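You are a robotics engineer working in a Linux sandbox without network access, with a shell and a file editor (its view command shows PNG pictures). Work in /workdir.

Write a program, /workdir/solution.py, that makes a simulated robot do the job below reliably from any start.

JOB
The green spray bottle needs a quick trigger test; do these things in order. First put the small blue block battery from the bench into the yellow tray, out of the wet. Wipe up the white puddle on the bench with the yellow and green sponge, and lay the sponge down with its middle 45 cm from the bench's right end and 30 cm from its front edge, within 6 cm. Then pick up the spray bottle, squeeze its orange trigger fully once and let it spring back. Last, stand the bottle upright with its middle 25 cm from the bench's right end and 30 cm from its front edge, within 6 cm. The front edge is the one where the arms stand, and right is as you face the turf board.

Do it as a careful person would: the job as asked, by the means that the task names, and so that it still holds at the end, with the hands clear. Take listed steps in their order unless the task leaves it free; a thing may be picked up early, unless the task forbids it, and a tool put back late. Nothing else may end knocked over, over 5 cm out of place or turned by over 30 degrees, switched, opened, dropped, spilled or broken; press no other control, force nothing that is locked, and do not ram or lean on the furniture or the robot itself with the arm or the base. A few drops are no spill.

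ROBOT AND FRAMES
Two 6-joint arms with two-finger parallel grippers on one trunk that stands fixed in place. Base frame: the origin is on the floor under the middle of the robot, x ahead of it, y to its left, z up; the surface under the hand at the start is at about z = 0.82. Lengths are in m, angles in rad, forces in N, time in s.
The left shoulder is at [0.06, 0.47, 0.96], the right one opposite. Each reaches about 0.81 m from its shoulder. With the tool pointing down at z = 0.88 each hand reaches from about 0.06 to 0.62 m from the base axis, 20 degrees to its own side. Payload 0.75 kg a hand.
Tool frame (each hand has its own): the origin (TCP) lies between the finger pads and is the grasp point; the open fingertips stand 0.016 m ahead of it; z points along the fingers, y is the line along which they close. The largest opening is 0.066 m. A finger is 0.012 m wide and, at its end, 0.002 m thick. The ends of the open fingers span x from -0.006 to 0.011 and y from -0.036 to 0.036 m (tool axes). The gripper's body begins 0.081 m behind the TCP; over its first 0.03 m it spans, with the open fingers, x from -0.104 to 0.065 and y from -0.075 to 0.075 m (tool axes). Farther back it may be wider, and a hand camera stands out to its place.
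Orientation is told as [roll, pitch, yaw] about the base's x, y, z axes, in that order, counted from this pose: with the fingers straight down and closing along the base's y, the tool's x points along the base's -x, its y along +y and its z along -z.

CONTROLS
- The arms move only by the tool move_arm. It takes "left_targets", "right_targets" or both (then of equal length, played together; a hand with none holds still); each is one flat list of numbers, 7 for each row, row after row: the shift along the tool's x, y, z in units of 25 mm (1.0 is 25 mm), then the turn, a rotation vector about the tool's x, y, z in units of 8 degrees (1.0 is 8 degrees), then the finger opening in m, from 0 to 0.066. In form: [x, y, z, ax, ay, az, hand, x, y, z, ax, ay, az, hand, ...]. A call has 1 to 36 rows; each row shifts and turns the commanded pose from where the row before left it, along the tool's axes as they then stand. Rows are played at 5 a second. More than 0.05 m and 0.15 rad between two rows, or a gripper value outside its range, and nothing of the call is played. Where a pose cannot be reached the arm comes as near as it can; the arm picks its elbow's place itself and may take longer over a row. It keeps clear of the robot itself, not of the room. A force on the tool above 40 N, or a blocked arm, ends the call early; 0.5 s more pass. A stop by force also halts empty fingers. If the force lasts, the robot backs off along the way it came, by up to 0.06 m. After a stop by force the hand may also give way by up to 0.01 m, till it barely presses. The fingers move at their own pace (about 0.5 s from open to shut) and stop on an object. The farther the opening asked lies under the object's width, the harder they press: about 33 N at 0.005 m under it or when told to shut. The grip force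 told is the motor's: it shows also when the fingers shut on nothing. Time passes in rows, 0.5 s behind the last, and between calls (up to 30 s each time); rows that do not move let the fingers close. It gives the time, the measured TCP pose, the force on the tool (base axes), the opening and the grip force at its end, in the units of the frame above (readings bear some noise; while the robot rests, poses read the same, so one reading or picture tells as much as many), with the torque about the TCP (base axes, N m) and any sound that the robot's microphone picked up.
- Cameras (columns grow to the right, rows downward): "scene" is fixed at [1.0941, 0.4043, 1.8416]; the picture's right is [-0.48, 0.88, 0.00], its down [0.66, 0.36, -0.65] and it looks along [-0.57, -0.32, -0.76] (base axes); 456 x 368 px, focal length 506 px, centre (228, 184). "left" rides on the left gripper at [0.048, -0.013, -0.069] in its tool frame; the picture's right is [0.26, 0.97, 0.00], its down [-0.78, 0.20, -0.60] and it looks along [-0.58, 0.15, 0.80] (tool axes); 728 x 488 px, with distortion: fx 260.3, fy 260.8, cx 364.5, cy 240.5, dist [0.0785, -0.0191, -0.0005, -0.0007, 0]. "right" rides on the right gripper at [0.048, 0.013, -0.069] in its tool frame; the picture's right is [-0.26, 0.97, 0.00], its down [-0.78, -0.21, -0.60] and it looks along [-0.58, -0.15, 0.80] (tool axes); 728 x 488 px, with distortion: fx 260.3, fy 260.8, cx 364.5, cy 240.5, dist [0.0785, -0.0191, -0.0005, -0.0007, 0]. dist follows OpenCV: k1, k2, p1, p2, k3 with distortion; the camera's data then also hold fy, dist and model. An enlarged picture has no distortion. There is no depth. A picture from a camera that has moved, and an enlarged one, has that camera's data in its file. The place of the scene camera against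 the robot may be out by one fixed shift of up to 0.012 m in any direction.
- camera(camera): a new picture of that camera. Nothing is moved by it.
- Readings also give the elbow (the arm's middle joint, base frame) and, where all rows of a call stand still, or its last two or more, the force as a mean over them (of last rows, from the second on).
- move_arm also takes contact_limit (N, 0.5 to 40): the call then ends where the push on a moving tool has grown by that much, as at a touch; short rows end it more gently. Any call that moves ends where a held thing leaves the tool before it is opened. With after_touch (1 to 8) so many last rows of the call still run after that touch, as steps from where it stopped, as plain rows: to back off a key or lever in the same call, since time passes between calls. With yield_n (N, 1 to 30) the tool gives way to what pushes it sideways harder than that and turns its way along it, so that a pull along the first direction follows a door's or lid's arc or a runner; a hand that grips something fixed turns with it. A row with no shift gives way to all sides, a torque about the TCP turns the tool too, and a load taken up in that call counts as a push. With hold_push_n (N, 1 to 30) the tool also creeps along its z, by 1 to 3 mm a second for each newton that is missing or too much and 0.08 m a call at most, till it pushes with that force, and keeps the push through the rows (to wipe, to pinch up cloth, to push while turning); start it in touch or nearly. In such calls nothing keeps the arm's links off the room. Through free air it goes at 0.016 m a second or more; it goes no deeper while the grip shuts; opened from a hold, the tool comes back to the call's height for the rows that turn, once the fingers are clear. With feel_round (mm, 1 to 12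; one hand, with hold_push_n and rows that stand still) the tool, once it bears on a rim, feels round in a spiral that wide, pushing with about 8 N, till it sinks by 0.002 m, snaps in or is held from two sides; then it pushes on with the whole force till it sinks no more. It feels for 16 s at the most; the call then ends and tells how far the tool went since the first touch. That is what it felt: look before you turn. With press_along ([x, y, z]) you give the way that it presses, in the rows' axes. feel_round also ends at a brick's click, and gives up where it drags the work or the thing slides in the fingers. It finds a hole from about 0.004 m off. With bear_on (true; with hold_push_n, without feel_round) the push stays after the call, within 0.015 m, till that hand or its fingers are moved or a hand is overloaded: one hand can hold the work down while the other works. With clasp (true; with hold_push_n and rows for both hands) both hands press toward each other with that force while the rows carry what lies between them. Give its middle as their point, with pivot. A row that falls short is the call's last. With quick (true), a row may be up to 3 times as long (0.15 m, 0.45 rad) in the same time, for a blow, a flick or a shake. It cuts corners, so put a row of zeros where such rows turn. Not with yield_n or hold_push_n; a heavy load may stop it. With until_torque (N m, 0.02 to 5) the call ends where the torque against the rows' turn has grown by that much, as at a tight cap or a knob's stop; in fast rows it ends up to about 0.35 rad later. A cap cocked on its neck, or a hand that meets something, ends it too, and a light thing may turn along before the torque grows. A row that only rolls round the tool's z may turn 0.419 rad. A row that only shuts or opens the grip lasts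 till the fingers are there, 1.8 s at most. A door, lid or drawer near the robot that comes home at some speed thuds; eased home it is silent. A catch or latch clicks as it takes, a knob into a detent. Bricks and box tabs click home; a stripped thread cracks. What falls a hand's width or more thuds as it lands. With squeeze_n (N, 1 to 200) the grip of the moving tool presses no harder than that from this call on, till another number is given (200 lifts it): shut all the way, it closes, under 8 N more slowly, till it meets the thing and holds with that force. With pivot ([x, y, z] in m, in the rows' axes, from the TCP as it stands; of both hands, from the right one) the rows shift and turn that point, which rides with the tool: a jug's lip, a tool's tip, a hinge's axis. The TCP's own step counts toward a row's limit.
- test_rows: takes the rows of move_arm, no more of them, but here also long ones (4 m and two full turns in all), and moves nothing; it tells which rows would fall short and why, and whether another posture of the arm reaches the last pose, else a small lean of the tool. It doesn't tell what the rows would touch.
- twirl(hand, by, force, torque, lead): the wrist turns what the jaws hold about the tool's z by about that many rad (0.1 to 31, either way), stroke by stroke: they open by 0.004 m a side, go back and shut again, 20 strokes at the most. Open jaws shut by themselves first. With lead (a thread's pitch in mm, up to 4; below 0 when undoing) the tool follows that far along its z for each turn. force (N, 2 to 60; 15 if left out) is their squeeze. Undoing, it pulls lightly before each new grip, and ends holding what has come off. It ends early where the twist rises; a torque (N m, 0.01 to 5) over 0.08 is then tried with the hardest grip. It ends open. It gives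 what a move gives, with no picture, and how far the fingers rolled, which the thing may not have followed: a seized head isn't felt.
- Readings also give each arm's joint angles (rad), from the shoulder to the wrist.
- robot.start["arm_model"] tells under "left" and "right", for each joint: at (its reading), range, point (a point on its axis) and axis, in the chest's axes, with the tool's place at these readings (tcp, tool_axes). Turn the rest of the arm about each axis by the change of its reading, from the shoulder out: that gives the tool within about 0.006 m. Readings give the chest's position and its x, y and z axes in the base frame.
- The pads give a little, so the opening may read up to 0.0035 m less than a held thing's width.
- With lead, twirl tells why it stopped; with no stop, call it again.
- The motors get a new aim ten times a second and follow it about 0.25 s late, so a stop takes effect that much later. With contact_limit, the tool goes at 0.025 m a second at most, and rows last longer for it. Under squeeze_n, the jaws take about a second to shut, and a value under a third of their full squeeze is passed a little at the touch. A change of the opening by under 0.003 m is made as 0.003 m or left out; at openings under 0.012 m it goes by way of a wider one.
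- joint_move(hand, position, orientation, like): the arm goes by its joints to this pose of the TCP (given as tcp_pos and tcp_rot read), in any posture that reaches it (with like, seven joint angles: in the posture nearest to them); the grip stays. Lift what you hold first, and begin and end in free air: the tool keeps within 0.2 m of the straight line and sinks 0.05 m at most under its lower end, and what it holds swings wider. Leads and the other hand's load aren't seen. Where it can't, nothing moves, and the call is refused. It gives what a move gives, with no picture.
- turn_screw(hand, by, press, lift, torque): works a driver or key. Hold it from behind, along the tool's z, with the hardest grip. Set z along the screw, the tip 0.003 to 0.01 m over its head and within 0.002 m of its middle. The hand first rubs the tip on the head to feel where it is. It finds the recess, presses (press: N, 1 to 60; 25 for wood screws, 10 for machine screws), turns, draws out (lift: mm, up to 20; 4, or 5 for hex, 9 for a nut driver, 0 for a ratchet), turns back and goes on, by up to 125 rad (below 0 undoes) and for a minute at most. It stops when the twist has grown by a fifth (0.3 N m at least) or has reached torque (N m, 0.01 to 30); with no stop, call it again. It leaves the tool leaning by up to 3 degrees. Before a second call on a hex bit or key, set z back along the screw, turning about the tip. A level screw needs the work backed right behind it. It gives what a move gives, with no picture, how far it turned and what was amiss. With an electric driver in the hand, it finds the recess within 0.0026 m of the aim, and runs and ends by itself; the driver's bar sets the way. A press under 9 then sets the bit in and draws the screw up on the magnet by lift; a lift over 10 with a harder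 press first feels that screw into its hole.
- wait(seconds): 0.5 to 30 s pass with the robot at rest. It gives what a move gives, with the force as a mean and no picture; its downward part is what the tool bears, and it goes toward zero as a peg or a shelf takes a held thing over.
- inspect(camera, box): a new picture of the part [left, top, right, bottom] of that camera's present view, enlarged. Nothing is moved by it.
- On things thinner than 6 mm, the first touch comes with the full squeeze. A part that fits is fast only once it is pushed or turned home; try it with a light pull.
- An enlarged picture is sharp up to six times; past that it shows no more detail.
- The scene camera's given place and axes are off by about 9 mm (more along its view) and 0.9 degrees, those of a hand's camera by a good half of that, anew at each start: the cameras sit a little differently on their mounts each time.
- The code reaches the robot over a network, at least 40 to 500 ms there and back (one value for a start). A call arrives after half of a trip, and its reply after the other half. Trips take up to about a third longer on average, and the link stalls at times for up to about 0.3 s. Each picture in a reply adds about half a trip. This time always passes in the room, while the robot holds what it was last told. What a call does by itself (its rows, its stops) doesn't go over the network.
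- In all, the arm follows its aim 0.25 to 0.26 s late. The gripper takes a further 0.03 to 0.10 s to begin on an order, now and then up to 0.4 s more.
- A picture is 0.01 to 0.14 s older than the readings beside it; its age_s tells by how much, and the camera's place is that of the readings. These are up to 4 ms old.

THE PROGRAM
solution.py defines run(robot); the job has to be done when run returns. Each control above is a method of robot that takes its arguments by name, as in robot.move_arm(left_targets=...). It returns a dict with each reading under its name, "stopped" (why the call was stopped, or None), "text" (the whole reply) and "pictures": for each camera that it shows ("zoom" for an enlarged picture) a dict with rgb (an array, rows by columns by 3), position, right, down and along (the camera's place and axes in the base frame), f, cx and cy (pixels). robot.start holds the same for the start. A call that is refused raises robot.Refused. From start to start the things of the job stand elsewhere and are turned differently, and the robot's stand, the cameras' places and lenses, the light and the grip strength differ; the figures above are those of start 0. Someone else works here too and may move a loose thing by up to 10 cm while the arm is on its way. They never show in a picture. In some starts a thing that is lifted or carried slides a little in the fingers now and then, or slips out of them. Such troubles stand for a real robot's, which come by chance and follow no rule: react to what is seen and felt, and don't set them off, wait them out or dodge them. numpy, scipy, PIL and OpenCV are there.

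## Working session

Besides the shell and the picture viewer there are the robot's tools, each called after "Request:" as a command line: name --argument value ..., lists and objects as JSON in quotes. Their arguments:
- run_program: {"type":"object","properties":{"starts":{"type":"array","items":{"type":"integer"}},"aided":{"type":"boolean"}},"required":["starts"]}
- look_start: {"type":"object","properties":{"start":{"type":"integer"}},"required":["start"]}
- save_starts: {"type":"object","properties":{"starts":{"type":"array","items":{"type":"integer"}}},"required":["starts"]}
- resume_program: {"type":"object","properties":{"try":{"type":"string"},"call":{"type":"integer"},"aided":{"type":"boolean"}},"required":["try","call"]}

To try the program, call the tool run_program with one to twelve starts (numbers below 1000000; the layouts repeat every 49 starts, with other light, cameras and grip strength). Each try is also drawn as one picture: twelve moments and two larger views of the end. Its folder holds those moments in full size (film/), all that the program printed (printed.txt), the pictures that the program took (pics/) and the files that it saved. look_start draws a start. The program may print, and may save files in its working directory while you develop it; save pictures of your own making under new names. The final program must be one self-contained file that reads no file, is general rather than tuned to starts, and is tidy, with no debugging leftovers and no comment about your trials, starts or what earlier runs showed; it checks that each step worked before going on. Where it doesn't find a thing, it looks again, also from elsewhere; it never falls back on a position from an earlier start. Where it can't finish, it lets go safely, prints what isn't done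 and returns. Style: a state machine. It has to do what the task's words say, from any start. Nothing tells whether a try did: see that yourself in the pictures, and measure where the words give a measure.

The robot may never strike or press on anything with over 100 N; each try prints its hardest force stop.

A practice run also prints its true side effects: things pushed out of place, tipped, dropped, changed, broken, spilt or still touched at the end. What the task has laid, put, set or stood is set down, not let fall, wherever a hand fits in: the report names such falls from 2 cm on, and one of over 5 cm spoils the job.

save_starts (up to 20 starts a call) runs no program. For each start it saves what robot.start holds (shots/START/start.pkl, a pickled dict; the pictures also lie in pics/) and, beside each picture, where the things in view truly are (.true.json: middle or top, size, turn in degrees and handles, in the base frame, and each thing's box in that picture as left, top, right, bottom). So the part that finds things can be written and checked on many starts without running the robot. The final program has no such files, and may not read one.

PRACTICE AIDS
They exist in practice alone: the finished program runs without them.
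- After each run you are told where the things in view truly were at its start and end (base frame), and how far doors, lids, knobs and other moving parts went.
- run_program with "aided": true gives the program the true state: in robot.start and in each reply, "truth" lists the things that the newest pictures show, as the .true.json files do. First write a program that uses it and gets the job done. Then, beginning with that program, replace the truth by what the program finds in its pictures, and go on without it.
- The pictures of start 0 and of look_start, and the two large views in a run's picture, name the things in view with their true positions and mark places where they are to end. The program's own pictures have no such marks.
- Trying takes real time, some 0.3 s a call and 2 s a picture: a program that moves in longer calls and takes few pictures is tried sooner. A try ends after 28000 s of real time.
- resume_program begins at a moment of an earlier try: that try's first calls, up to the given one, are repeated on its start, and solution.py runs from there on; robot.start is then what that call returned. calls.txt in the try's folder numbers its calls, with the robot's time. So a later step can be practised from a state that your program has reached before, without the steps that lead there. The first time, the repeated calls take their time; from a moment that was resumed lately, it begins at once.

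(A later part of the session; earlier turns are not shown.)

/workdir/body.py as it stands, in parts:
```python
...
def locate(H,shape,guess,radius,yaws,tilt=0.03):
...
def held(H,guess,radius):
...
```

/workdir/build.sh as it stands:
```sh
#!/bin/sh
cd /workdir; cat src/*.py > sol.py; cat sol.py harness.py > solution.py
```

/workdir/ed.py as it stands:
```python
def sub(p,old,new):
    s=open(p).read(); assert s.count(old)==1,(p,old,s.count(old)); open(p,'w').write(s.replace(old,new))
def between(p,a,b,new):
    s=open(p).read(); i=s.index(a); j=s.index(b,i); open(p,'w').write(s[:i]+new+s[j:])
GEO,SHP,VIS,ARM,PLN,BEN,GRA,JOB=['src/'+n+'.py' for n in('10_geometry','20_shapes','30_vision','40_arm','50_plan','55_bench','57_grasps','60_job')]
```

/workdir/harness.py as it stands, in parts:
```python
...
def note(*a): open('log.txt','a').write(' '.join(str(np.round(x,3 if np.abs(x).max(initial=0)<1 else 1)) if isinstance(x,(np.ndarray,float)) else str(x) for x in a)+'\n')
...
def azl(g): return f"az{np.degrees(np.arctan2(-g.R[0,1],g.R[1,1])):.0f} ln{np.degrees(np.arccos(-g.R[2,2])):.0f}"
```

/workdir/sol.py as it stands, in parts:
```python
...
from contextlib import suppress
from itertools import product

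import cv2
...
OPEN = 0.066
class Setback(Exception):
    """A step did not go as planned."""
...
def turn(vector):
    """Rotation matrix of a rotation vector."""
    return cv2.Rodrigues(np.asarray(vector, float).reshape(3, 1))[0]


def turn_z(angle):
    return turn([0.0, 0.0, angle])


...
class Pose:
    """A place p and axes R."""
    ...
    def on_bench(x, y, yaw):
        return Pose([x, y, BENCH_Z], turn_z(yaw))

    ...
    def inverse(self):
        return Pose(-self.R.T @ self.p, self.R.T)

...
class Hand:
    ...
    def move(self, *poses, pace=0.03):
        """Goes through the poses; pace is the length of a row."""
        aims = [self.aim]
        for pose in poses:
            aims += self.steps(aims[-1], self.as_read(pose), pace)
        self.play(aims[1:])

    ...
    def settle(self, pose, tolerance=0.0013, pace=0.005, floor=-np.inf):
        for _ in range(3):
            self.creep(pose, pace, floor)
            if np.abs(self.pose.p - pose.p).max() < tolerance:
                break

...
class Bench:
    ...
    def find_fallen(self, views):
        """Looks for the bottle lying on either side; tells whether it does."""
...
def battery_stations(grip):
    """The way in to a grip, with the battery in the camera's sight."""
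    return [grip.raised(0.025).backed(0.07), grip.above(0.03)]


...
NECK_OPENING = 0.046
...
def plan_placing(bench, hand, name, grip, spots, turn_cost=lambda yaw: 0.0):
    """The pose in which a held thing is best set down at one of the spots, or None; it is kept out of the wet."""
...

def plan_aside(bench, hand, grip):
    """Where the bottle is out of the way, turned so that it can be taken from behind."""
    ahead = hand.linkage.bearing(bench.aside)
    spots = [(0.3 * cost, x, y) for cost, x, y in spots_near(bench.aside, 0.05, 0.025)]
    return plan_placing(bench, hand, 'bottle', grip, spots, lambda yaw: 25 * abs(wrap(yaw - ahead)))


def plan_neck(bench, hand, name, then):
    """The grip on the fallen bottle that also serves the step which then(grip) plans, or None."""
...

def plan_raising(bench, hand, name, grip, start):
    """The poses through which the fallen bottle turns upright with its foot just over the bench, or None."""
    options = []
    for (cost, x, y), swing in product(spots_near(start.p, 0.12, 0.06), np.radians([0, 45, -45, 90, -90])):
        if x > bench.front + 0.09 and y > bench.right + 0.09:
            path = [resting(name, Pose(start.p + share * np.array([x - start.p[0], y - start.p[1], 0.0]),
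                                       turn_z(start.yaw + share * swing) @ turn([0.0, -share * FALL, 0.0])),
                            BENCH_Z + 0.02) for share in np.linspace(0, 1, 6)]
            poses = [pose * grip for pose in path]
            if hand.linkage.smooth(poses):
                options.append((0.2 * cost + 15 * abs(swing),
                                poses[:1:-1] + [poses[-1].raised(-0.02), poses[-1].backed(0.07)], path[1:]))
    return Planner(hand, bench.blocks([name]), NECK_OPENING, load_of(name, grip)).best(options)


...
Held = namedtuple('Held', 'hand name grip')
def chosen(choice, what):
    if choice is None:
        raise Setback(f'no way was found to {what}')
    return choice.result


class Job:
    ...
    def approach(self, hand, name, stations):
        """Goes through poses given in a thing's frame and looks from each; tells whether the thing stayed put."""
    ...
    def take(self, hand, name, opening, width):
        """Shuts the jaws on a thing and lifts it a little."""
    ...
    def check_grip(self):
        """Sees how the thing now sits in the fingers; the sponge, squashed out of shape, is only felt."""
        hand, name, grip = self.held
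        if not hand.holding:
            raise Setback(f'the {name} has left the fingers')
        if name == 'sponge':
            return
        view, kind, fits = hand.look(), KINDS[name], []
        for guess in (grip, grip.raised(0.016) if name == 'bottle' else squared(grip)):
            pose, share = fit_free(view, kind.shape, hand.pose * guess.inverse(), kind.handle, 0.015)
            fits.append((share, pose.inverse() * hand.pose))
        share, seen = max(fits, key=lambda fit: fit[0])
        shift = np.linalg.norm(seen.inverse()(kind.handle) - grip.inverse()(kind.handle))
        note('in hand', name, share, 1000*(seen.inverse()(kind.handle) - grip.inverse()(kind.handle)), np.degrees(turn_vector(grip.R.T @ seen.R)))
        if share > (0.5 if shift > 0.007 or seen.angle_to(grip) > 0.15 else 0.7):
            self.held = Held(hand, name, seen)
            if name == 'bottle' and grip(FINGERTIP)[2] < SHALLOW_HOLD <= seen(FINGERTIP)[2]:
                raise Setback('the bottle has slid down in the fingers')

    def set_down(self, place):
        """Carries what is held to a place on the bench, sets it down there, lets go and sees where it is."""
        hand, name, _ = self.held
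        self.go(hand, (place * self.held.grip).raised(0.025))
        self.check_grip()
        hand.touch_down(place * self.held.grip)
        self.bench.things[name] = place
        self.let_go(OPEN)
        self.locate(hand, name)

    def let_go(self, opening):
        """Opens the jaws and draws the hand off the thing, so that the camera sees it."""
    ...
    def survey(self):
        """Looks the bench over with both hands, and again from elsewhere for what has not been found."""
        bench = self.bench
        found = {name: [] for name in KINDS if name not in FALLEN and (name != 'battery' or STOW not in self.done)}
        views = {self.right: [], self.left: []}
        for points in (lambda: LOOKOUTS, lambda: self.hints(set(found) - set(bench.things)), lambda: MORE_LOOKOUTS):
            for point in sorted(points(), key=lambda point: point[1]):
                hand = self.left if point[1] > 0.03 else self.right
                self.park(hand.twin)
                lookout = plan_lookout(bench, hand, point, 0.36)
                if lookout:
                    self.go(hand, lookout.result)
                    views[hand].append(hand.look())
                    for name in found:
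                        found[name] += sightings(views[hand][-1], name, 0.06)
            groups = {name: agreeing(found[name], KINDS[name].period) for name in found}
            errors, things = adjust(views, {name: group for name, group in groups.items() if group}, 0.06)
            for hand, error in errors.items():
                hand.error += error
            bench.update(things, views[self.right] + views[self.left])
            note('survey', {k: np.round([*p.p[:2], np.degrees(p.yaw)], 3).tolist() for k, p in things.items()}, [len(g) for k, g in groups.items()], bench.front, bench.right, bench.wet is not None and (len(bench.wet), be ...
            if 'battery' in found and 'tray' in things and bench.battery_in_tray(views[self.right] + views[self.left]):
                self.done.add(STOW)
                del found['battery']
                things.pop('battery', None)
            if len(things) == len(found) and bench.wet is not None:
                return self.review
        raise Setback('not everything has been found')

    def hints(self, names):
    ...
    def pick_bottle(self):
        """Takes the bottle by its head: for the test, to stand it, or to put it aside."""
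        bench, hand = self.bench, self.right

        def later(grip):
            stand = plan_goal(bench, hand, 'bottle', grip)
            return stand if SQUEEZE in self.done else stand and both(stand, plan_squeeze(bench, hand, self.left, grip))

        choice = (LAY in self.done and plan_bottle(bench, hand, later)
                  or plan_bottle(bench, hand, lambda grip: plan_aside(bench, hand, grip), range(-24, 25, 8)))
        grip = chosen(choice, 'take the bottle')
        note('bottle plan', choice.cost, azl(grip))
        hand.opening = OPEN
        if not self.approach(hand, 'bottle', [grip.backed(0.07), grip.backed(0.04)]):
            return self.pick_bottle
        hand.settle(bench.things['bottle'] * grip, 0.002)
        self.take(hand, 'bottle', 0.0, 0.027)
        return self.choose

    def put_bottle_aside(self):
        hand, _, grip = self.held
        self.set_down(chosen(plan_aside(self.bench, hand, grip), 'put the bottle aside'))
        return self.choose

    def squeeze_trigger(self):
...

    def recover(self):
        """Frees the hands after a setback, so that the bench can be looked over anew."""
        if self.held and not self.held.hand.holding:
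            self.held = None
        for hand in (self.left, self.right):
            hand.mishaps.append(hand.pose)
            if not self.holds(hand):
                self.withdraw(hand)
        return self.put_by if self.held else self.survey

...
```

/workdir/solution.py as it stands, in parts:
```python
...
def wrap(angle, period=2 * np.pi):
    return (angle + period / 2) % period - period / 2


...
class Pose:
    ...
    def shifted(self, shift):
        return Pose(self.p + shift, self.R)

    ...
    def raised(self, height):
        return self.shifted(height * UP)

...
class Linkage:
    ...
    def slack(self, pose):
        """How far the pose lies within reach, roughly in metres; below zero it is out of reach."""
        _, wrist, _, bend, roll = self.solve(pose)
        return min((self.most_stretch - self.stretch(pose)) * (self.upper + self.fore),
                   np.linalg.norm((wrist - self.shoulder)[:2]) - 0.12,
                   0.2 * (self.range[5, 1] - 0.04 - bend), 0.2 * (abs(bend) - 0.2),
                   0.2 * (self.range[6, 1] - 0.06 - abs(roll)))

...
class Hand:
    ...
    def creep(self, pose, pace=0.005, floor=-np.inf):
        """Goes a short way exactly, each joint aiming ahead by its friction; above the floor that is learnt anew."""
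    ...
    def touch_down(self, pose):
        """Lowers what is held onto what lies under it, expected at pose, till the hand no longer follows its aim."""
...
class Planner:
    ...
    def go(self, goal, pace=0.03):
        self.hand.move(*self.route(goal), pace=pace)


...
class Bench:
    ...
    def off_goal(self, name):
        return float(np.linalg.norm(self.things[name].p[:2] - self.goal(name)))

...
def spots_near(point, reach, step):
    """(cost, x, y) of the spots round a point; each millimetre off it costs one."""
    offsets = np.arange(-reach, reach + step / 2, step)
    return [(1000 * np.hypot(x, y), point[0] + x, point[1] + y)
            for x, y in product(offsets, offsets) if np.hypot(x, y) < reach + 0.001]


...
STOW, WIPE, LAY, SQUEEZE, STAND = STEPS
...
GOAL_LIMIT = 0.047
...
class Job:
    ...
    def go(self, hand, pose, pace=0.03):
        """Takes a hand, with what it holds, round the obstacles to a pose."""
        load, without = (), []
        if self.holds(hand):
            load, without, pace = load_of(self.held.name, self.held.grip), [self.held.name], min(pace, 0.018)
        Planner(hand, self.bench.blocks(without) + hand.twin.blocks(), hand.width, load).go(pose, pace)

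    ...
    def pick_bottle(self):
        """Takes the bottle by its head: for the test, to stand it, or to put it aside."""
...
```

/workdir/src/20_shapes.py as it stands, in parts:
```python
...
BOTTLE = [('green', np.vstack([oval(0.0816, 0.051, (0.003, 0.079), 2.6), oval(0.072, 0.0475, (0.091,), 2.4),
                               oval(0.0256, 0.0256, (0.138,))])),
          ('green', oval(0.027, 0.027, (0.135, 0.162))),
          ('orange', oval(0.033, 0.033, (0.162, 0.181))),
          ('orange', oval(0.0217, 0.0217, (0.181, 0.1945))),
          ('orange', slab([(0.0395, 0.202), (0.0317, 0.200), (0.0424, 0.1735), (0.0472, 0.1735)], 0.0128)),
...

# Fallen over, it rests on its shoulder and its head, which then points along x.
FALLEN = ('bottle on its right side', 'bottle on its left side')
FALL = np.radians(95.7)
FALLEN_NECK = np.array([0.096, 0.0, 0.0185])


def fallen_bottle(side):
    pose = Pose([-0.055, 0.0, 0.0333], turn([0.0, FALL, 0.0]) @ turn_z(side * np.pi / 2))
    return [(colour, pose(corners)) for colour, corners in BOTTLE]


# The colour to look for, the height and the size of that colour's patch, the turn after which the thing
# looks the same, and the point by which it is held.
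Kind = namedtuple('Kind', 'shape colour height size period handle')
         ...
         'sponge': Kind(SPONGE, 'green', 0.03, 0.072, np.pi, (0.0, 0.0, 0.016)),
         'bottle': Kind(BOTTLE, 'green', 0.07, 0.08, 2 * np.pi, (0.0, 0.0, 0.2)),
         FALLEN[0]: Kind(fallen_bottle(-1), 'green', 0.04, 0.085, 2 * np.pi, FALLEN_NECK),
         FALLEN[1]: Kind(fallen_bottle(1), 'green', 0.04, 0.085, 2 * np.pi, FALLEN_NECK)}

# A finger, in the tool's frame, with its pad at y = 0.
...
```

```bash
cd /workdir; cat > e9.py <<'EOF'
from ed import *
between(SHP, "# Fallen over,", "# The colour to look for", '''# Fallen over, it rests on its shoulder and its head, which then points along x.
FALL = np.radians(95.7)
FALLEN = {f'bottle on its {side} side': Pose([-0.055, 0.0, 0.0333], turn([0.0, FALL, 0.0]) @ turn_z(angle))
          for side, angle in (('right', -np.pi / 2), ('left', np.pi / 2))}
FALLEN_NECK = np.array([0.096, 0.0, 0.0185])

''')
sub(SHP, """(0.0, 0.0, 0.2)),
         FALLEN[0]: Kind(fallen_bottle(-1), 'green', 0.04, 0.085, 2 * np.pi, FALLEN_NECK),
         FALLEN[1]: Kind(fallen_bottle(1), 'green', 0.04, 0.085, 2 * np.pi, FALLEN_NECK)}
""", """(0.0, 0.0, 0.2)),
         **{name: Kind([(colour, pose(corners)) for colour, corners in BOTTLE], 'green', 0.04, 0.085, 2 * np.pi,
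                       FALLEN_NECK) for name, pose in FALLEN.items()}}
""")
sub(GRA, "def plan_aside(bench, hand, grip):", "def plan_aside(bench, hand, name, grip):")
sub(GRA, "return plan_placing(bench, hand, 'bottle', grip, spots, lambda yaw: 25", "return plan_placing(bench, hand, name, grip, spots, lambda yaw: 25")
sub(JOB, "lambda grip: plan_aside(bench, hand, grip), range(-24, 25, 8)))", "lambda grip: plan_aside(bench, hand, 'bottle', grip), range(-24, 25, 8)))")
sub(JOB, """        hand, _, grip = self.held
        self.set_down(chosen(plan_aside(self.bench, hand, grip), 'put the bottle aside'))
        return self.choose
""", """        hand, name, grip = self.held
        self.set_down(chosen(plan_aside(self.bench, hand, name, grip), 'put the bottle aside'))
        return self.pick_fallen if name in FALLEN else self.choose
""")
sub(JOB, """        raise Setback('not everything has been found')
""", """        only_bottle = set(found) - set(things) == {'bottle'} and bench.wet is not None
        if only_bottle and bench.find_fallen(views[self.right] + views[self.left]):
            return self.pick_fallen
        raise Setback('not everything has been found')
""")
sub(JOB, """    def set_down(self, place):
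""", """    def set_down(self, place, opening=OPEN):
""")
sub(JOB, """        self.let_go(OPEN)
        self.locate(hand, name)
""", """        self.let_go(NECK_OPENING if name in FALLEN else opening)
        self.locate(hand, name)
""")
sub(JOB, """    def recover(self):
""", '''    def pick_fallen(self):
        """Takes the fallen bottle by its neck: to raise it, or to lay it where there is room for that."""
        bench = self.bench
        name, = set(FALLEN) & set(bench.things)
        for hand, then in ((self.right, plan_raising), (self.left, plan_raising), (self.right, plan_aside)):
            choice = plan_neck(bench, hand, name, partial(then, bench, hand, name))
            if choice:
                break
        grip = chosen(choice, 'take the fallen bottle')
        note('neck plan', hand.side, then.__name__, choice.cost, azl(grip))
        hand.opening = NECK_OPENING
        if not self.approach(hand, name, battery_stations(grip)):
            return self.pick_fallen
        hand.settle(bench.things[name] * grip, 0.002)
        self.take(hand, name, 0.0, 0.027)
        return self.raise_bottle

    def raise_bottle(self):
        hand, name, grip = self.held
        choice = plan_raising(self.bench, hand, name, grip)
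        if choice is None:
            return self.put_bottle_aside
        for pose in choice.result:
            hand.move(pose * self.held.grip, pace=0.008)
            self.check_grip()
        bottle = choice.result[-1] * FALLEN[name]
        self.held = Held(hand, 'bottle', FALLEN[name].inverse() * self.held.grip)
        self.set_down(Pose.on_bench(*bottle.p[:2], bottle.yaw), NECK_OPENING)
        return self.survey

    def recover(self):
''')
sub(GRA, '''def plan_raising(bench, hand, name, grip, start):
    """The poses through which the fallen bottle turns upright with its foot just over the bench, or None."""
    options = []
''', '''def plan_raising(bench, hand, name, grip):
    """The poses through which the fallen bottle turns upright with its foot just over the bench, or None."""
    start, options = bench.things.get(name) or hand.pose * grip.inverse(), []
''')
sub(GEO, "from itertools import product\n", "from functools import partial\nfrom itertools import product\n")
EOF
python3 e9.py; cat body.py | head -30; cat body_bottle.py; sed -n 140,160p runs/026_start211/calls.txt
```

```text
def P(x,y,z,az,lean): return Pose([x,y,z],tool_axes(np.radians(az),np.radians(lean)))
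def locate(H,shape,guess,radius,yaws,tilt=0.03):
    v=H.look(); best=None; tool=H.pose
    for pose in search_bench(v,shape,guess.p,radius,yaws):
        def parts(x): return nudged(tool,np.array([0,0,x[3],x[4],x[5],0])),Pose.on_bench(pose.p[0]+x[0],pose.p[1]+x[1],pose.yaw+x[2])
        def place(x):
            t,o=parts(x); return (t*H.mount).inverse()*o
        x=fit_one(v,shape,place,[.02,.02,.3,.005,tilt,tilt],(20,14,10,6,4,4))
        sc=edge_support(v,shape,place(x))
        if best is None or sc[1]>best[0][1]: best=(sc,x,parts(x)[1])
    sc,x,o=best; H.offset[2]+=x[3]; H.tilt=turn_vector(turn([x[4],x[5],0])@turn(H.tilt))
    note('locate',sc,o.p,np.degrees(o.yaw),'dz',H.offset[2],'tilt',np.degrees(H.tilt))
    return o
def held(H,guess,radius):
    v=H.look(); anchor=guess([0,0,.17])
    f=slide(v,BOTTLE,[guess],anchor,radius)
    d=v.camera.inverse()(anchor)[2]; pt=v.camera(np.r_[(f[0][2]-v.centre)/v.focal,1]*d)
    at=Pose(pt,guess.R); off=Pose([0,0,-.17],np.eye(3))
    place=lambda x: v.camera.inverse()*nudged(at,x)*off
    x=fit_one(v,BOTTLE,place,[.01]*3+[.06]*3,(20,14,10,6,4,4))
    o=nudged(at,x)*off
    note('held',edge_support(v,BOTTLE,place(x)),'moved',(o([0,0,.17])-anchor)*1000,np.degrees(turn_vector(o.R@guess.R.T)),'in tool',H.pose.inverse()(o([0.0145,0,.16]))*1000)
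    import pickle; pickle.dump((place(x).p,place(x).R),open(f'rel{len(_LOG)-1}.pkl','wb'))
    return o

def wet(H):
    v=H.look(); xs,ys=np.meshgrid(np.arange(.25,.6,.004),np.arange(-.2,.12,.004),indexing='ij')
    px=v.project(np.dstack([xs,ys,0*xs+BENCH_Z])); w=(sample(v.colour['white'],px)*sample(v.seen,px,True)>.5).astype('u1')
    n,lab,st,_=cv2.connectedComponentsWithStats(w); k=1+np.argmax(st[1:,4])

def P(x,y,z,az,lean): return Pose([x,y,z],tool_axes(np.radians(az),np.radians(lean)))
def locate(H,shape,guess,radius,yaws,tilt=0.03):
    v=H.look(); best=None; tool=H.pose
    for pose in search_bench(v,shape,guess.p,radius,yaws):
        def parts(x): return nudged(tool,np.array([0,0,x[3],x[4],x[5],0])),Pose.on_bench(pose.p[0]+x[0],pose.p[1]+x[1],pose.yaw+x[2])
        def place(x):
            t,o=parts(x); return (t*H.mount).inverse()*o
        x=fit_one(v,shape,place,[.02,.02,.3,.005,tilt,tilt],(20,14,10,6,4,4))
        sc=edge_support(v,shape,place(x))
        if best is None or sc[1]>best[0][1]: best=(sc,x,parts(x)[1])
    sc,x,o=best; H.offset[2]+=x[3]; H.tilt=turn_vector(turn([x[4],x[5],0])@turn(H.tilt))
    note('locate',sc,o.p,np.degrees(o.yaw),'dz',H.offset[2],'tilt',np.degrees(H.tilt))
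    return o
def held(H,guess,radius):
    v=H.look(); anchor=guess([0,0,.17])
    f=slide(v,BOTTLE,[guess],anchor,radius)
    d=v.camera.inverse()(anchor)[2]; pt=v.camera(np.r_[(f[0][2]-v.centre)/v.focal,1]*d)
    at=Pose(pt,guess.R); off=Pose([0,0,-.17],np.eye(3))
    place=lambda x: v.camera.inverse()*nudged(at,x)*off
    x=fit_one(v,BOTTLE,place,[.01]*3+[.06]*3,(20,14,10,6,4,4))
    o=nudged(at,x)*off
    note('held',edge_support(v,BOTTLE,place(x)),'moved',(o([0,0,.17])-anchor)*1000,np.degrees(turn_vector(o.R@guess.R.T)),'in tool',H.pose.inverse()(o([0.0145,0,.16]))*1000)
    import pickle; pickle.dump((place(x).p,place(x).R),open(f'rel{len(_LOG)-1}.pkl','wb'))
    return o
def run(robot):
    L=Hand(robot,'left'); R=Hand(robot,'right')
    T={t['name']:t for t in robot.start['truth']}; t=T['small spray bottle']
    yaw=np.radians(t['yaw']+180); c=np.array(t['centre'])-.0095*heading(yaw); B=Pose.on_bench(c[0],c[1],yaw)
    R.move(R.read.shifted([0,0,max(0,1.12-R.read.p[2])]))
    L.move(L.read.shifted([0,0,.03]),P(.3,.4,1.0,-20,0)); note(L.find_mount(),L.mount.p)
    G=Pose([0,0,.207],tool_axes(0,np.radians(30))).backed(.008)
    R.move((B*G).backed(.09)); note(R.find_mount(),R.mount.p)
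    B=locate(R,BOTTLE,B,.04,yaw+np.radians([-15,0,15]),.05)
    R.settle((B*G).backed(.05),tries=1)
    B=locate(R,BOTTLE,B,.02,[B.yaw])
    R.settle((B*G),tries=3); note('err',(R.pose.p-(B*G).p)*1000)
    B=locate(R,BOTTLE,B,.02,[B.yaw])
    R.grip(0.0); R.grip(0.0); R.picture()
    G=B.inverse()*R.pose
    R.settle((B*G).shifted([0,0,.045]),tries=2,tolerance=.004); R.picture()
    S=Pose([.39,-.04,.865],turn_z(np.radians(28)))
    R.settle(S*G,tries=2,tolerance=.004,pace=.02); R.picture()
    B=R.pose*G.inverse()
    PIN=Pose([.0155,0,.1625],tool_axes(-np.pi/2,np.pi/2)).backed(.004)
    w=(B*PIN).backed(.12)
    L.swing(w); note('joints',L.reply['left_joint angles'])
    B=held(L,B,.04)
    for back in (.07,.045,.028):
        L.settle((B*PIN).backed(back),tries=1); note('err',L.pose.R.T@(L.pose.p-(B*PIN).backed(back).p)*1000)
        B=held(L,B,.01)
    robot.inspect(camera='left',box=[200,100,528,320])
    L.settle((B*PIN).backed(.028),tries=2); note('err',L.pose.R.T@(L.pose.p-(B*PIN).backed(.028).p)*1000)
    L.settle((B*PIN),tries=1,pace=.006); note('err',L.pose.R.T@(L.pose.p-(B*PIN).p)*1000)
    B=held(L,B,.01)
    L.grip(0.0); L.grip(0.0); L.picture(); robot.camera(camera='scene')
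    L.grip(OPEN); L.grip(OPEN); B=held(L,B,.01)
    L.settle(L.pose.backed(.05),tries=1); L.move(L.pose.backed(.08)); L.swing(P(.3,.4,1.0,-20,0)); note('joints',L.reply['left_joint angles'])
    R.picture()
    R.settle(R.pose.shifted([0,0,-.045]),tries=1,pace=.006); R.grip(OPEN); R.move(R.pose.backed(.06))
140 222.8 s move_arm
141 224.0 s move_arm
142 225.4 s move_arm
143 226.8 s move_arm
144 228.9 s move_arm
145 230.1 s move_arm
146 233.4 s joint_move
147 233.5 s camera
148 235.5 s move_arm
149 236.3 s joint_move
150 237.8 s move_arm
151 240.7 s move_arm
152 241.5 s joint_move
153 243.1 s move_arm
154 243.2 s camera
155 245.7 s move_arm
156 245.8 s camera
157 247.6 s move_arm
158 247.7 s camera
159 250.5 s move_arm
160 252.5 s move_arm
```

```bash
cd /workdir; cat > dev_topple.py <<'EOF'

# ======== practice for the fallen bottle: the hand pushes it over first
class Job(Job):
    toppled = False
    def review(self):
        if self.toppled:
            return self.finish if STAND in self.done or self.bench.off_goal('bottle') < GOAL_LIMIT else self.choose
        return self.topple
    def topple(self):
        b, hand = self.bench, self.right
        rng = np.random.default_rng(int(1e4 * abs(self.robot.start['left_tcp_pos'][0]) + 1e4 * abs(self.robot.start['right_tcp_pos'][1])))
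        self.done |= {STOW, WIPE, LAY, SQUEEZE}; b.dry = True
        self.pick_bottle()
        spot = np.array([b.front + rng.uniform(.1, .26), b.right + rng.uniform(.18, .3)]); want = rng.uniform(-np.pi, np.pi)
        place = plan_placing(b, hand, 'bottle', self.held.grip, spots_near(spot, .03, .03), lambda yaw: 60 * abs(wrap(yaw - want, np.pi))).result
        self.go(hand, (place * self.held.grip).raised(0.025))
        hand.touch_down(place * self.held.grip); hand.grip(OPEN); self.held = None
        hand.creep(hand.pose.raised(.008))
        way = place.R[:, 1] * rng.choice([1, -1])
        if hand.linkage.slack(hand.pose.shifted(.09 * way)) < 0 or (place.p + .12 * way)[0] < b.front: way = -way
        note('TOPPLE', place.p, np.degrees(place.yaw), way)
        hand.move(hand.pose.shifted(.09 * way), pace=.015); hand.move(hand.pose.raised(.07))
        self.toppled = True
        return self.survey
EOF
cat > build_topple.sh <<'EOF'
#!/bin/sh
cd /workdir; ./build.sh; cat dev_topple.py >> solution.py
EOF
chmod +x build_topple.sh; ./build_topple.sh; cp solution.py /tmp/x.py; python3 -m py_compile solution.py
```

```text
(no output)
```

Request:
run_program --starts '[1,2,3]'

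```text
start 1: the program ran to its end; ended at 194 s after 133 calls; force stops 0; side effects: sponge was laid on the spill, not wiped over it; picture: runs/027_start1/film.png
truly, at the start (base frame, m): block battery middle [0.57, 0.2, 0.828], turned 7.0 degrees; samples tray middle [0.521, 0.311, 0.84], turned 174.0 degrees; sponge middle [0.284, 0.145, 0.836]; bench top top [0.615, 0.37, 0.82], turned -90.0 degrees; small spray bottle trigger middle [0.432, -0.28, 1.0], turned to -0.0 degrees (shut 0.0, open 20.0); small spray bottle middle [0.455, -0.259, 0.932], turned 43.0 degrees; measuring jug middle [0.36, 0.685, 0.892], turned -90.0 degrees; insulating tape middle [0.545, 0.685, 0.829], turned -90.0 degrees; cross screwdriver middle [0.545, 0.87, 0.835], turned -86.0 degrees; pipe offcut middle [0.38, 0.45, 0.828], turned -90.0 degrees; filter head middle [0.7, -0.13, 0.917], turned -90.0 degrees; station module middle [0.656, 0.73, 0.837], turned -93.0 degrees; sprinkler cap with the brown nozzle middle [0.705, -0.035, 0.946], turned -90.0 degrees; station module middle [0.668, 0.794, 0.837], turned -76.0 degrees; station module middle [0.653, 0.86, 0.837], turned -96.0 degrees; filter bowl middle [0.7, -0.13, 0.861], turned -90.0 degrees
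truly, at the end (base frame, m): block battery middle [0.57, 0.2, 0.828], turned 7.0 degrees; samples tray middle [0.521, 0.311, 0.84], turned 174.0 degrees; sponge middle [0.284, 0.145, 0.836]; bench top top [0.615, 0.37, 0.82], turned -90.0 degrees; small spray bottle trigger middle [0.51, -0.172, 1.0], turned to -0.0 degrees (shut 0.0, open 20.0); small spray bottle middle [0.536, -0.156, 0.932], turned 31.0 degrees; pipe offcut middle [0.38, 0.45, 0.828], turned -90.0 degrees; barbed tee middle [0.496, 0.337, 0.831], turned 174.0 degrees; barbed end stop middle [0.479, 0.286, 0.831], turned 164.0 degrees; barbed joiner middle [0.548, 0.276, 0.831], turned -178.0 degrees; barbed elbow middle [0.561, 0.33, 0.831], turned 174.0 degrees
truly, parts that move: small spray bottle trigger turns from 0 (shut) to 20 (open) degrees: -0 at the start, -0 to -0 on the way, -0 at the end; sprinkler riser with the brown nozzle slides from 0 (shut) to 80 (open) mm: -0 at the start, -0 to -0 on the way, -0 at the end; sprinkler riser with the green nozzle slides from 0 (shut) to 45 (open) mm: -0 at the start, -0 to -0 on the way, -0 at the end

start 2: the program ran to its end; ended at 264 s after 162 calls; force stops 0; side effects: spray tipped; sponge was laid on the spill, not wiped over it; picture: runs/027_start2/film.png
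truly, at the start (base frame, m): block battery middle [0.59, 0.165, 0.828], turned -96.0 degrees; samples tray middle [0.557, 0.315, 0.84], turned -78.0 degrees; sponge middle [0.397, 0.197, 0.836]; bench top top [0.615, 0.37, 0.82], turned -90.0 degrees; small spray bottle middle [0.279, -0.199, 0.932], turned 10.0 degrees; barbed tee middle [0.541, 0.283, 0.831], turned -78.0 degrees; barbed elbow middle [0.527, 0.347, 0.831], turned -78.0 degrees; barbed end stop middle [0.594, 0.283, 0.831], turned -88.0 degrees; pipe offcut middle [0.405, 0.45, 0.828], turned -90.0 degrees; barbed joiner middle [0.582, 0.351, 0.831], turned -70.0 degrees; catch cup middle [0.72, 0.14, 0.868], turned -90.0 degrees; filter head middle [0.725, -0.13, 0.917], turned -90.0 degrees; catch cup middle [0.73, 0.24, 0.868], turned -90.0 degrees; sprinkler cap with the brown nozzle middle [0.73, -0.035, 0.946], turned -90.0 degrees; sprinkler riser with the brown nozzle middle [0.73, -0.035, 0.9], slid to -0.0 (shut 0.0, open 0.08); sprinkler cap with the green nozzle middle [0.735, 0.035, 0.911], turned -90.0 degrees
truly, at the end (base frame, m): block battery middle [0.59, 0.165, 0.828], turned -96.0 degrees; samples tray middle [0.557, 0.315, 0.84], turned -78.0 degrees; sponge middle [0.397, 0.197, 0.836]; bench top top [0.615, 0.37, 0.82], turned -90.0 degrees; small spray bottle trigger middle [0.63, -0.164, 0.836], turned to -0.0 degrees (shut 0.0, open 20.0); small spray bottle middle [0.562, -0.134, 0.842], turned 90.0 degrees; pipe offcut middle [0.405, 0.45, 0.828], turned -90.0 degrees; barbed elbow middle [0.527, 0.347, 0.831], turned -78.0 degrees; measuring jug middle [0.36, 0.685, 0.892], turned -90.0 degrees; barbed tee middle [0.541, 0.283, 0.831], turned -78.0 degrees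; barbed joiner middle [0.582, 0.351, 0.831], turned -70.0 degrees; barbed end stop middle [0.594, 0.283, 0.831], turned -88.0 degrees
truly, parts that move: sprinkler riser with the brown nozzle slides from 0 (shut) to 80 (open) mm: -0 at the start, -0 to -0 on the way, -0 at the end; sprinkler riser with the green nozzle slides from 0 (shut) to 45 (open) mm: -0 at the start, -0 to -0 on the way, -0 at the end; small spray bottle trigger turns from 0 (shut) to 20 (open) degrees: -0 at the start, -0 to -0 on the way, -0 at the end; blue tap lever turns from 0 (shut) to 90 (open) degrees: 0 at the start, 0 to 0 on the way, 0 at the end
pick_bottle: the bottle is not in sight
pick_bottle: the bottle is not in sight
pick_bottle: the bottle is not in sight
pick_bottle: the bottle is not in sight
pick_bottle: the bottle is not in sight
pick_bottle: the bottle is not in sight
pick_bottle: no way was found to take the bottle
pick_bottle: no way was found to take the bottle
pick_bottle: no way was found to take the bottle
not done: stand the bottle in its place

start 3: the program ran to its end; ended at 259 s after 169 calls; force stops 0; side effects: spray tipped; sponge was laid on the spill, not wiped over it; picture: runs/027_start3/film.png
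truly, at the start (base frame, m): block battery middle [0.65, 0.142, 0.828], turned 159.0 degrees; samples tray middle [0.583, 0.437, 0.84], turned 77.0 degrees; sponge middle [0.355, 0.33, 0.836]; bench top top [0.615, 0.47, 0.82], turned -90.0 degrees; small spray bottle trigger middle [0.328, -0.122, 1.0], turned to -0.0 degrees (shut 0.0, open 20.0); small spray bottle middle [0.326, -0.153, 0.932], turned -94.0 degrees; barbed joiner middle [0.545, 0.415, 0.831], turned 85.0 degrees; barbed elbow middle [0.597, 0.395, 0.831], turned 77.0 degrees; pipe offcut middle [0.392, 0.55, 0.828], turned -90.0 degrees; barbed end stop middle [0.563, 0.481, 0.831], turned 67.0 degrees; catch cup middle [0.707, 0.24, 0.868], turned -90.0 degrees; sprinkler cap with the green nozzle middle [0.722, 0.135, 0.911], turned -90.0 degrees; sprinkler cap with the brown nozzle middle [0.717, 0.065, 0.946], turned -90.0 degrees; barbed tee middle [0.612, 0.459, 0.831], turned 77.0 degrees; sprinkler riser with the green nozzle middle [0.722, 0.135, 0.882], slid to -0.0 (shut 0.0, open 0.045); catch cup middle [0.717, 0.34, 0.868], turned -90.0 degrees
truly, at the end (base frame, m): block battery middle [0.65, 0.142, 0.828], turned 159.0 degrees; samples tray middle [0.583, 0.437, 0.84], turned 77.0 degrees; sponge middle [0.355, 0.33, 0.836]; bench top top [0.615, 0.47, 0.82], turned -90.0 degrees; small spray bottle trigger middle [0.684, -0.078, 0.836], turned to -0.0 degrees (shut 0.0, open 20.0); small spray bottle middle [0.611, -0.065, 0.842], turned -124.0 degrees; pipe offcut middle [0.392, 0.55, 0.828], turned -90.0 degrees; barbed joiner middle [0.545, 0.415, 0.831], turned 85.0 degrees; barbed end stop middle [0.563, 0.481, 0.831], turned 67.0 degrees; barbed elbow middle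 [0.597, 0.395, 0.831], turned 77.0 degrees
truly, parts that move: small spray bottle trigger turns from 0 (shut) to 20 (open) degrees: -0 at the start, -0 to -0 on the way, -0 at the end; sprinkler riser with the green nozzle slides from 0 (shut) to 45 (open) mm: -0 at the start, -0 to -0 on the way, -0 at the end; sprinkler riser with the brown nozzle slides from 0 (shut) to 80 (open) mm: -0 at the start, -0 to -0 on the way, -0 at the end; drip line bleed lever turns from 0 (shut) to 90 (open) degrees: 0 at the start, 0 to 0 on the way, 0 at the end; blue tap lever turns from 0 (shut) to 90 (open) degrees: 0 at the start, 0 to 0 on the way, 0 at the end
pick_bottle: no way was found to take the bottle
pick_fallen: no way was found to take the fallen bottle
pick_fallen: no way was found to take the fallen bottle
pick_fallen: no way was found to take the fallen bottle
pick_fallen: no way was found to take the fallen bottle
not done: stand the bottle in its place
```

```bash
cd /workdir; for s in 1 2 3; do echo "=== $s"; sed -n '/TOPPLE/,$p' runs/027_start$s/log.txt | grep -v "^  #" | cut -c1-200 | head -40; done
```

```text
=== 1
TOPPLE [ 0.478 -0.1    0.82 ] -105.0 [-0.966  0.259 -0.   ]
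survey {'tray': [0.528, 0.313, -6.758], 'sponge': [0.287, 0.15, 17.641]} [4, 2, 0] 0.242 -0.398 (734, [0.382, 0.005]) [[0.0005, 0.5, 0.9, -1.2, True], [0.0042, -1.6, -2.0, 0.1, True]]
survey {'tray': [0.529, 0.313, -6.796], 'sponge': [0.287, 0.15, 17.612]} [4, 2, 0] 0.242 -0.398 (734, [0.382, 0.005]) [[-0.0002, 0.6, 0.8, -1.2, True], [0.0039, -1.3, -2.1, 0.1, True]]
survey {'tray': [0.527, 0.314, -6.097], 'sponge': [0.288, 0.148, 18.474]} [8, 3, 0] 0.242 -0.398 (734, [0.382, 0.005]) [[-0.0003, 0.4, 0.4, -0.9, True], [0.0051, -1.3, -2.0, 0.9, True]]
neck plan right plan_raising 30.3 az180 ln14
locate bottle on its left side [ 0.363 -0.057] moved [-0.5 -6.7] 0.528 score 15.8 err [-0.6  2.4  2. ] [-0.938  0.747 -0.92 ]
locate bottle on its left side [ 0.363 -0.054] moved [-0.2  2.6] 0.204 score 9.1 err [-0.6  2.4  1.6] [-0.954  0.522 -0.92 ]
in hand bottle on its left side 0.695 [ 0.581  0.024 -0.053] [ 2.  -6.2 -1.3]
in hand bottle on its left side 0.675 [0.711 0.383 0.064] [ 1.  -6.4 -1.2]
in hand bottle on its left side 0.686 [ 1.3 -0.1  0. ] [-0.1 -7.8 -1.6]
in hand bottle on its left side 0.655 [ 1.4  0.1 -0.2] [ 0.4 -7.4 -1.1]
in hand bottle on its left side 0.633 [ 1.9  0.4 -1.3] [ 1.5 -6.7 -1.2]
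in hand bottle on its left side 0.596 [ 2.8  0.9 -2. ] [ 2.4 -7.  -1.2]
in hand bottle 0.581 [ 2.1  1.7 -8.1] [ 2.7 -7.  -1.3]
locate bottle [ 0.378 -0.075] moved [-0.   4.2] 0.51 score 10.1 err [-0.6  2.4  2.1] [ 1.1  1.3 -0.9]
survey {'tray': [0.527, 0.316, -6.163], 'sponge': [0.288, 0.15, -161.74], 'bottle': [0.386, -0.077, -138.795]} [2, 2, 4] 0.242 -0.398 (734, [0.382, 0.005]) [[0.0023, 0.3, 0.5, -1.0, True], [0.0043, -1
bottle plan 37.8 az180 ln30
locate bottle [ 0.384 -0.077] moved [-2.4 -0.1] 0.015 score 8.6 err [-0.5  2.   0.7] [ 0.281  0.805 -0.97 ]
locate bottle [ 0.384 -0.076] moved [0.3 1.1] -0.213 score 5.4 err [-0.5  2.   1.3] [ 0.276  0.775 -0.97 ]
in hand bottle 0.639 [3.4 1.4 4.8] [-0.148 -0.125 -0.019]
in hand bottle 0.635 [3.4 1.4 4.8] [-0.194  0.061 -0.027]
in hand bottle 0.729 [3.4 1.2 4.7] [-0.136 -0.521 -0.278]
locate bottle [ 0.543 -0.148] moved [ 1.3 -0.2] 0.079 score 5.6 err [-0.5  2.  -0.7] [ 1.1  0.4 -1. ]
survey {'tray': [0.527, 0.315, -6.293], 'sponge': [0.288, 0.149, -161.903], 'bottle': [0.546, -0.15, -149.866]} [4, 1, 3] 0.242 -0.398 (734, [0.382, 0.005]) [[0.0009, 0.5, 0.6, -0.9, True], [0.0043, -
cpu 14.6
=== 2
TOPPLE [ 0.413 -0.116  0.82 ] -90.0 [1. 0. 0.]
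survey {'tray': [0.567, 0.313, 101.337], 'sponge': [0.403, 0.198, -12.022], 'bottle': [0.487, -0.137, 173.801]} [3, 4, 1] 0.242 -0.398 (723, [0.381, 0.006]) [[-0.0051, 0.0, 2.4, 1.4, True], [0.0022, -
bottle plan 40.2 az180 ln30
SETBACK pick_bottle the bottle is not in sight
survey {'tray': [0.567, 0.313, 101.037], 'sponge': [0.403, 0.198, -12.045], 'bottle': [0.486, -0.135, 170.708]} [3, 4, 1] 0.242 -0.398 (723, [0.381, 0.006]) [[-0.0053, 0.1, 2.5, 0.9, True], [0.002, -0
bottle plan 61.0 az180 ln30
SETBACK pick_bottle the bottle is not in sight
survey {'tray': [0.567, 0.314, 101.029], 'sponge': [0.403, 0.199, 167.808], 'bottle': [0.474, -0.148, -90.148]} [4, 4, 1] 0.242 -0.398 (723, [0.381, 0.006]) [[-0.0058, 0.4, 2.4, 1.3, True], [0.0022, 0
bottle plan 41.1 az180 ln30
SETBACK pick_bottle the bottle is not in sight
survey {'tray': [0.567, 0.316, 100.694], 'sponge': [0.402, 0.202, 167.646], 'bottle': [0.472, -0.145, 91.848]} [4, 4, 1] 0.242 -0.398 (723, [0.381, 0.006]) [[-0.0052, 1.5, 2.7, 0.9, True], [0.0023, 0.
bottle plan 25.3 az-0 ln30
SETBACK pick_bottle the bottle is not in sight
survey {'tray': [0.569, 0.311, 100.791], 'sponge': [0.404, 0.198, -12.601], 'bottle': [0.485, -0.14, -173.084]} [4, 4, 2] 0.242 -0.398 (723, [0.381, 0.006]) [[-0.0055, 1.2, 2.5, 0.7, True], [0.0022, -
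bottle plan 38.9 az180 ln30
SETBACK pick_bottle the bottle is not in sight
survey {'tray': [0.568, 0.313, 100.826], 'sponge': [0.403, 0.199, 167.558], 'bottle': [0.485, -0.138, 173.014]} [5, 3, 1] 0.242 -0.398 (723, [0.381, 0.006]) [[-0.0056, 0.8, 2.6, 1.0, True], [0.0025, -
bottle plan 77.7 az-0 ln30
SETBACK pick_bottle the bottle is not in sight
survey {'tray': [0.569, 0.312, 100.839], 'sponge': [0.404, 0.198, 167.468], 'bottle': [0.39, 0.224, 170.17]} [3, 4, 1] 0.242 -0.398 (723, [0.381, 0.006]) [[-0.0057, 0.3, 2.5, 0.6, True], [0.0022, -0.3
SETBACK pick_bottle no way was found to take the bottle
survey {'tray': [0.566, 0.314, 100.708], 'sponge': [0.402, 0.2, -12.638], 'bottle': [0.391, 0.226, 167.204]} [4, 4, 1] 0.242 -0.398 (723, [0.381, 0.006]) [[-0.0065, 0.6, 2.5, 1.2, True], [0.0029, 0.2,
SETBACK pick_bottle no way was found to take the bottle
survey {'tray': [0.566, 0.314, 100.606], 'sponge': [0.402, 0.2, -12.64], 'bottle': [0.386, 0.226, 169.34]} [3, 4, 1] 0.242 -0.398 (723, [0.381, 0.006]) [[-0.0066, 0.4, 2.6, 0.9, True], [0.0031, 0.4, -
SETBACK pick_bottle no way was found to take the bottle
cpu 21.6
=== 3
TOPPLE [ 0.444 -0.004  0.82 ] 60.0 [ 0.866 -0.5   -0.   ]
survey {'tray': [0.59, 0.438, 76.785], 'sponge': [0.359, 0.331, -9.628], 'bottle': [0.385, 0.371, 85.046]} [3, 2, 1] 0.242 -0.302 (711, [0.384, 0.103]) [[0.0066, 2.5, 3.8, -4.9, True], [0.0037, -1.3, 
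SETBACK pick_bottle no way was found to take the bottle
survey {'tray': [0.591, 0.438, 76.61], 'sponge': [0.36, 0.331, 170.317]} [3, 1, 0] 0.242 -0.302 (711, [0.384, 0.103]) [[0.0068, 1.8, 3.2, -4.9, True], [0.004, -1.3, -1.1, 0.2, True]]
survey {'tray': [0.591, 0.439, 76.797], 'sponge': [0.36, 0.332, 170.442]} [3, 1, 0] 0.242 -0.302 (711, [0.384, 0.103]) [[0.0071, 1.7, 2.8, -4.7, True], [0.0039, -1.4, -1.2, 0.3, True]]
survey {'tray': [0.592, 0.44, 77.07], 'sponge': [0.36, 0.331, 170.519]} [6, 3, 0] 0.242 -0.302 (711, [0.384, 0.103]) [[0.0075, 2.4, 3.5, -5.1, True], [0.0026, -1.2, -1.5, 0.6, True]]
SETBACK pick_fallen no way was found to take the fallen bottle
survey {'tray': [0.592, 0.439, 76.802], 'sponge': [0.361, 0.332, -9.591]} [3, 1, 0] 0.242 -0.302 (711, [0.384, 0.103]) [[0.0079, 1.8, 3.0, -4.9, True], [0.004, -1.4, -1.1, 0.2, True]]
survey {'tray': [0.592, 0.439, 76.942], 'sponge': [0.361, 0.331, -9.53]} [3, 1, 0] 0.242 -0.302 (711, [0.384, 0.103]) [[0.0083, 1.7, 2.8, -4.8, True], [0.0042, -1.5, -1.2, 0.2, True]]
survey {'tray': [0.592, 0.44, 77.328], 'sponge': [0.361, 0.331, -9.432]} [6, 3, 0] 0.242 -0.302 (711, [0.384, 0.103]) [[0.0087, 2.3, 3.4, -5.1, True], [0.0026, -1.3, -1.5, 0.6, True]]
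SETBACK pick_fallen no way was found to take the fallen bottle
survey {'tray': [0.588, 0.44, 76.809], 'sponge': [0.362, 0.334, 170.926]} [2, 1, 0] 0.242 -0.302 (711, [0.384, 0.103]) [[0.0088, 1.8, 3.2, -4.7, True], [0.0033, -1.1, -1.3, 0.6, True]]
survey {'tray': [0.588, 0.44, 76.964], 'sponge': [0.362, 0.333, 171.019]} [2, 1, 0] 0.242 -0.302 (711, [0.384, 0.103]) [[0.0091, 1.7, 3.0, -4.6, True], [0.0039, -1.3, -1.2, 0.7, True]]
survey {'tray': [0.59, 0.44, 77.269], 'sponge': [0.36, 0.331, 170.743]} [5, 3, 0] 0.242 -0.302 (711, [0.384, 0.103]) [[0.0094, 2.3, 3.6, -5.1, True], [0.003, -1.3, -1.4, 0.8, True]]
SETBACK pick_fallen no way was found to take the fallen bottle
survey {'tray': [0.59, 0.441, 77.146], 'sponge': [0.362, 0.333, 170.867]} [2, 1, 0] 0.242 -0.302 (711, [0.384, 0.103]) [[0.0096, 1.7, 3.0, -4.7, True], [0.0036, -1.2, -1.1, 0.7, True]]
survey {'tray': [0.59, 0.441, 77.287], 'sponge': [0.361, 0.332, 170.946]} [2, 1, 0] 0.242 -0.302 (711, [0.384, 0.103]) [[0.0098, 1.6, 2.8, -4.6, True], [0.0042, -1.4, -1.0, 0.8, True]]
survey {'tray': [0.592, 0.44, 77.313], 'sponge': [0.361, 0.33, 170.67]} [5, 3, 0] 0.242 -0.302 (711, [0.384, 0.103]) [[0.0098, 2.2, 3.4, -5.1, True], [0.003, -1.3, -1.4, 0.8, True]]
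SETBACK pick_fallen no way was found to take the fallen bottle
survey {'tray': [0.589, 0.44, 77.079], 'sponge': [0.363, 0.333, -9.118]} [2, 1, 0] 0.242 -0.302 (711, [0.384, 0.103]) [[0.01, 1.8, 3.1, -4.6, True], [0.0037, -1.2, -1.2, 0.7, True]]
survey {'tray': [0.589, 0.44, 77.25], 'sponge': [0.362, 0.332, -9.012]} [2, 1, 0] 0.242 -0.302 (711, [0.384, 0.103]) [[0.0103, 1.7, 2.9, -4.5, True], [0.0043, -1.4, -1.1, 0.8, True]]
survey {'tray': [0.591, 0.44, 77.373], 'sponge': [0.361, 0.33, -9.293], 'bottle': [0.532, -0.034, 141.405]} [5, 3, 1] 0.242 -0.302 (711, [0.384, 0.103]) [[0.0103, 2.2, 3.5, -5.1, True], [0.0032, -1.4,
cpu 24.6
```

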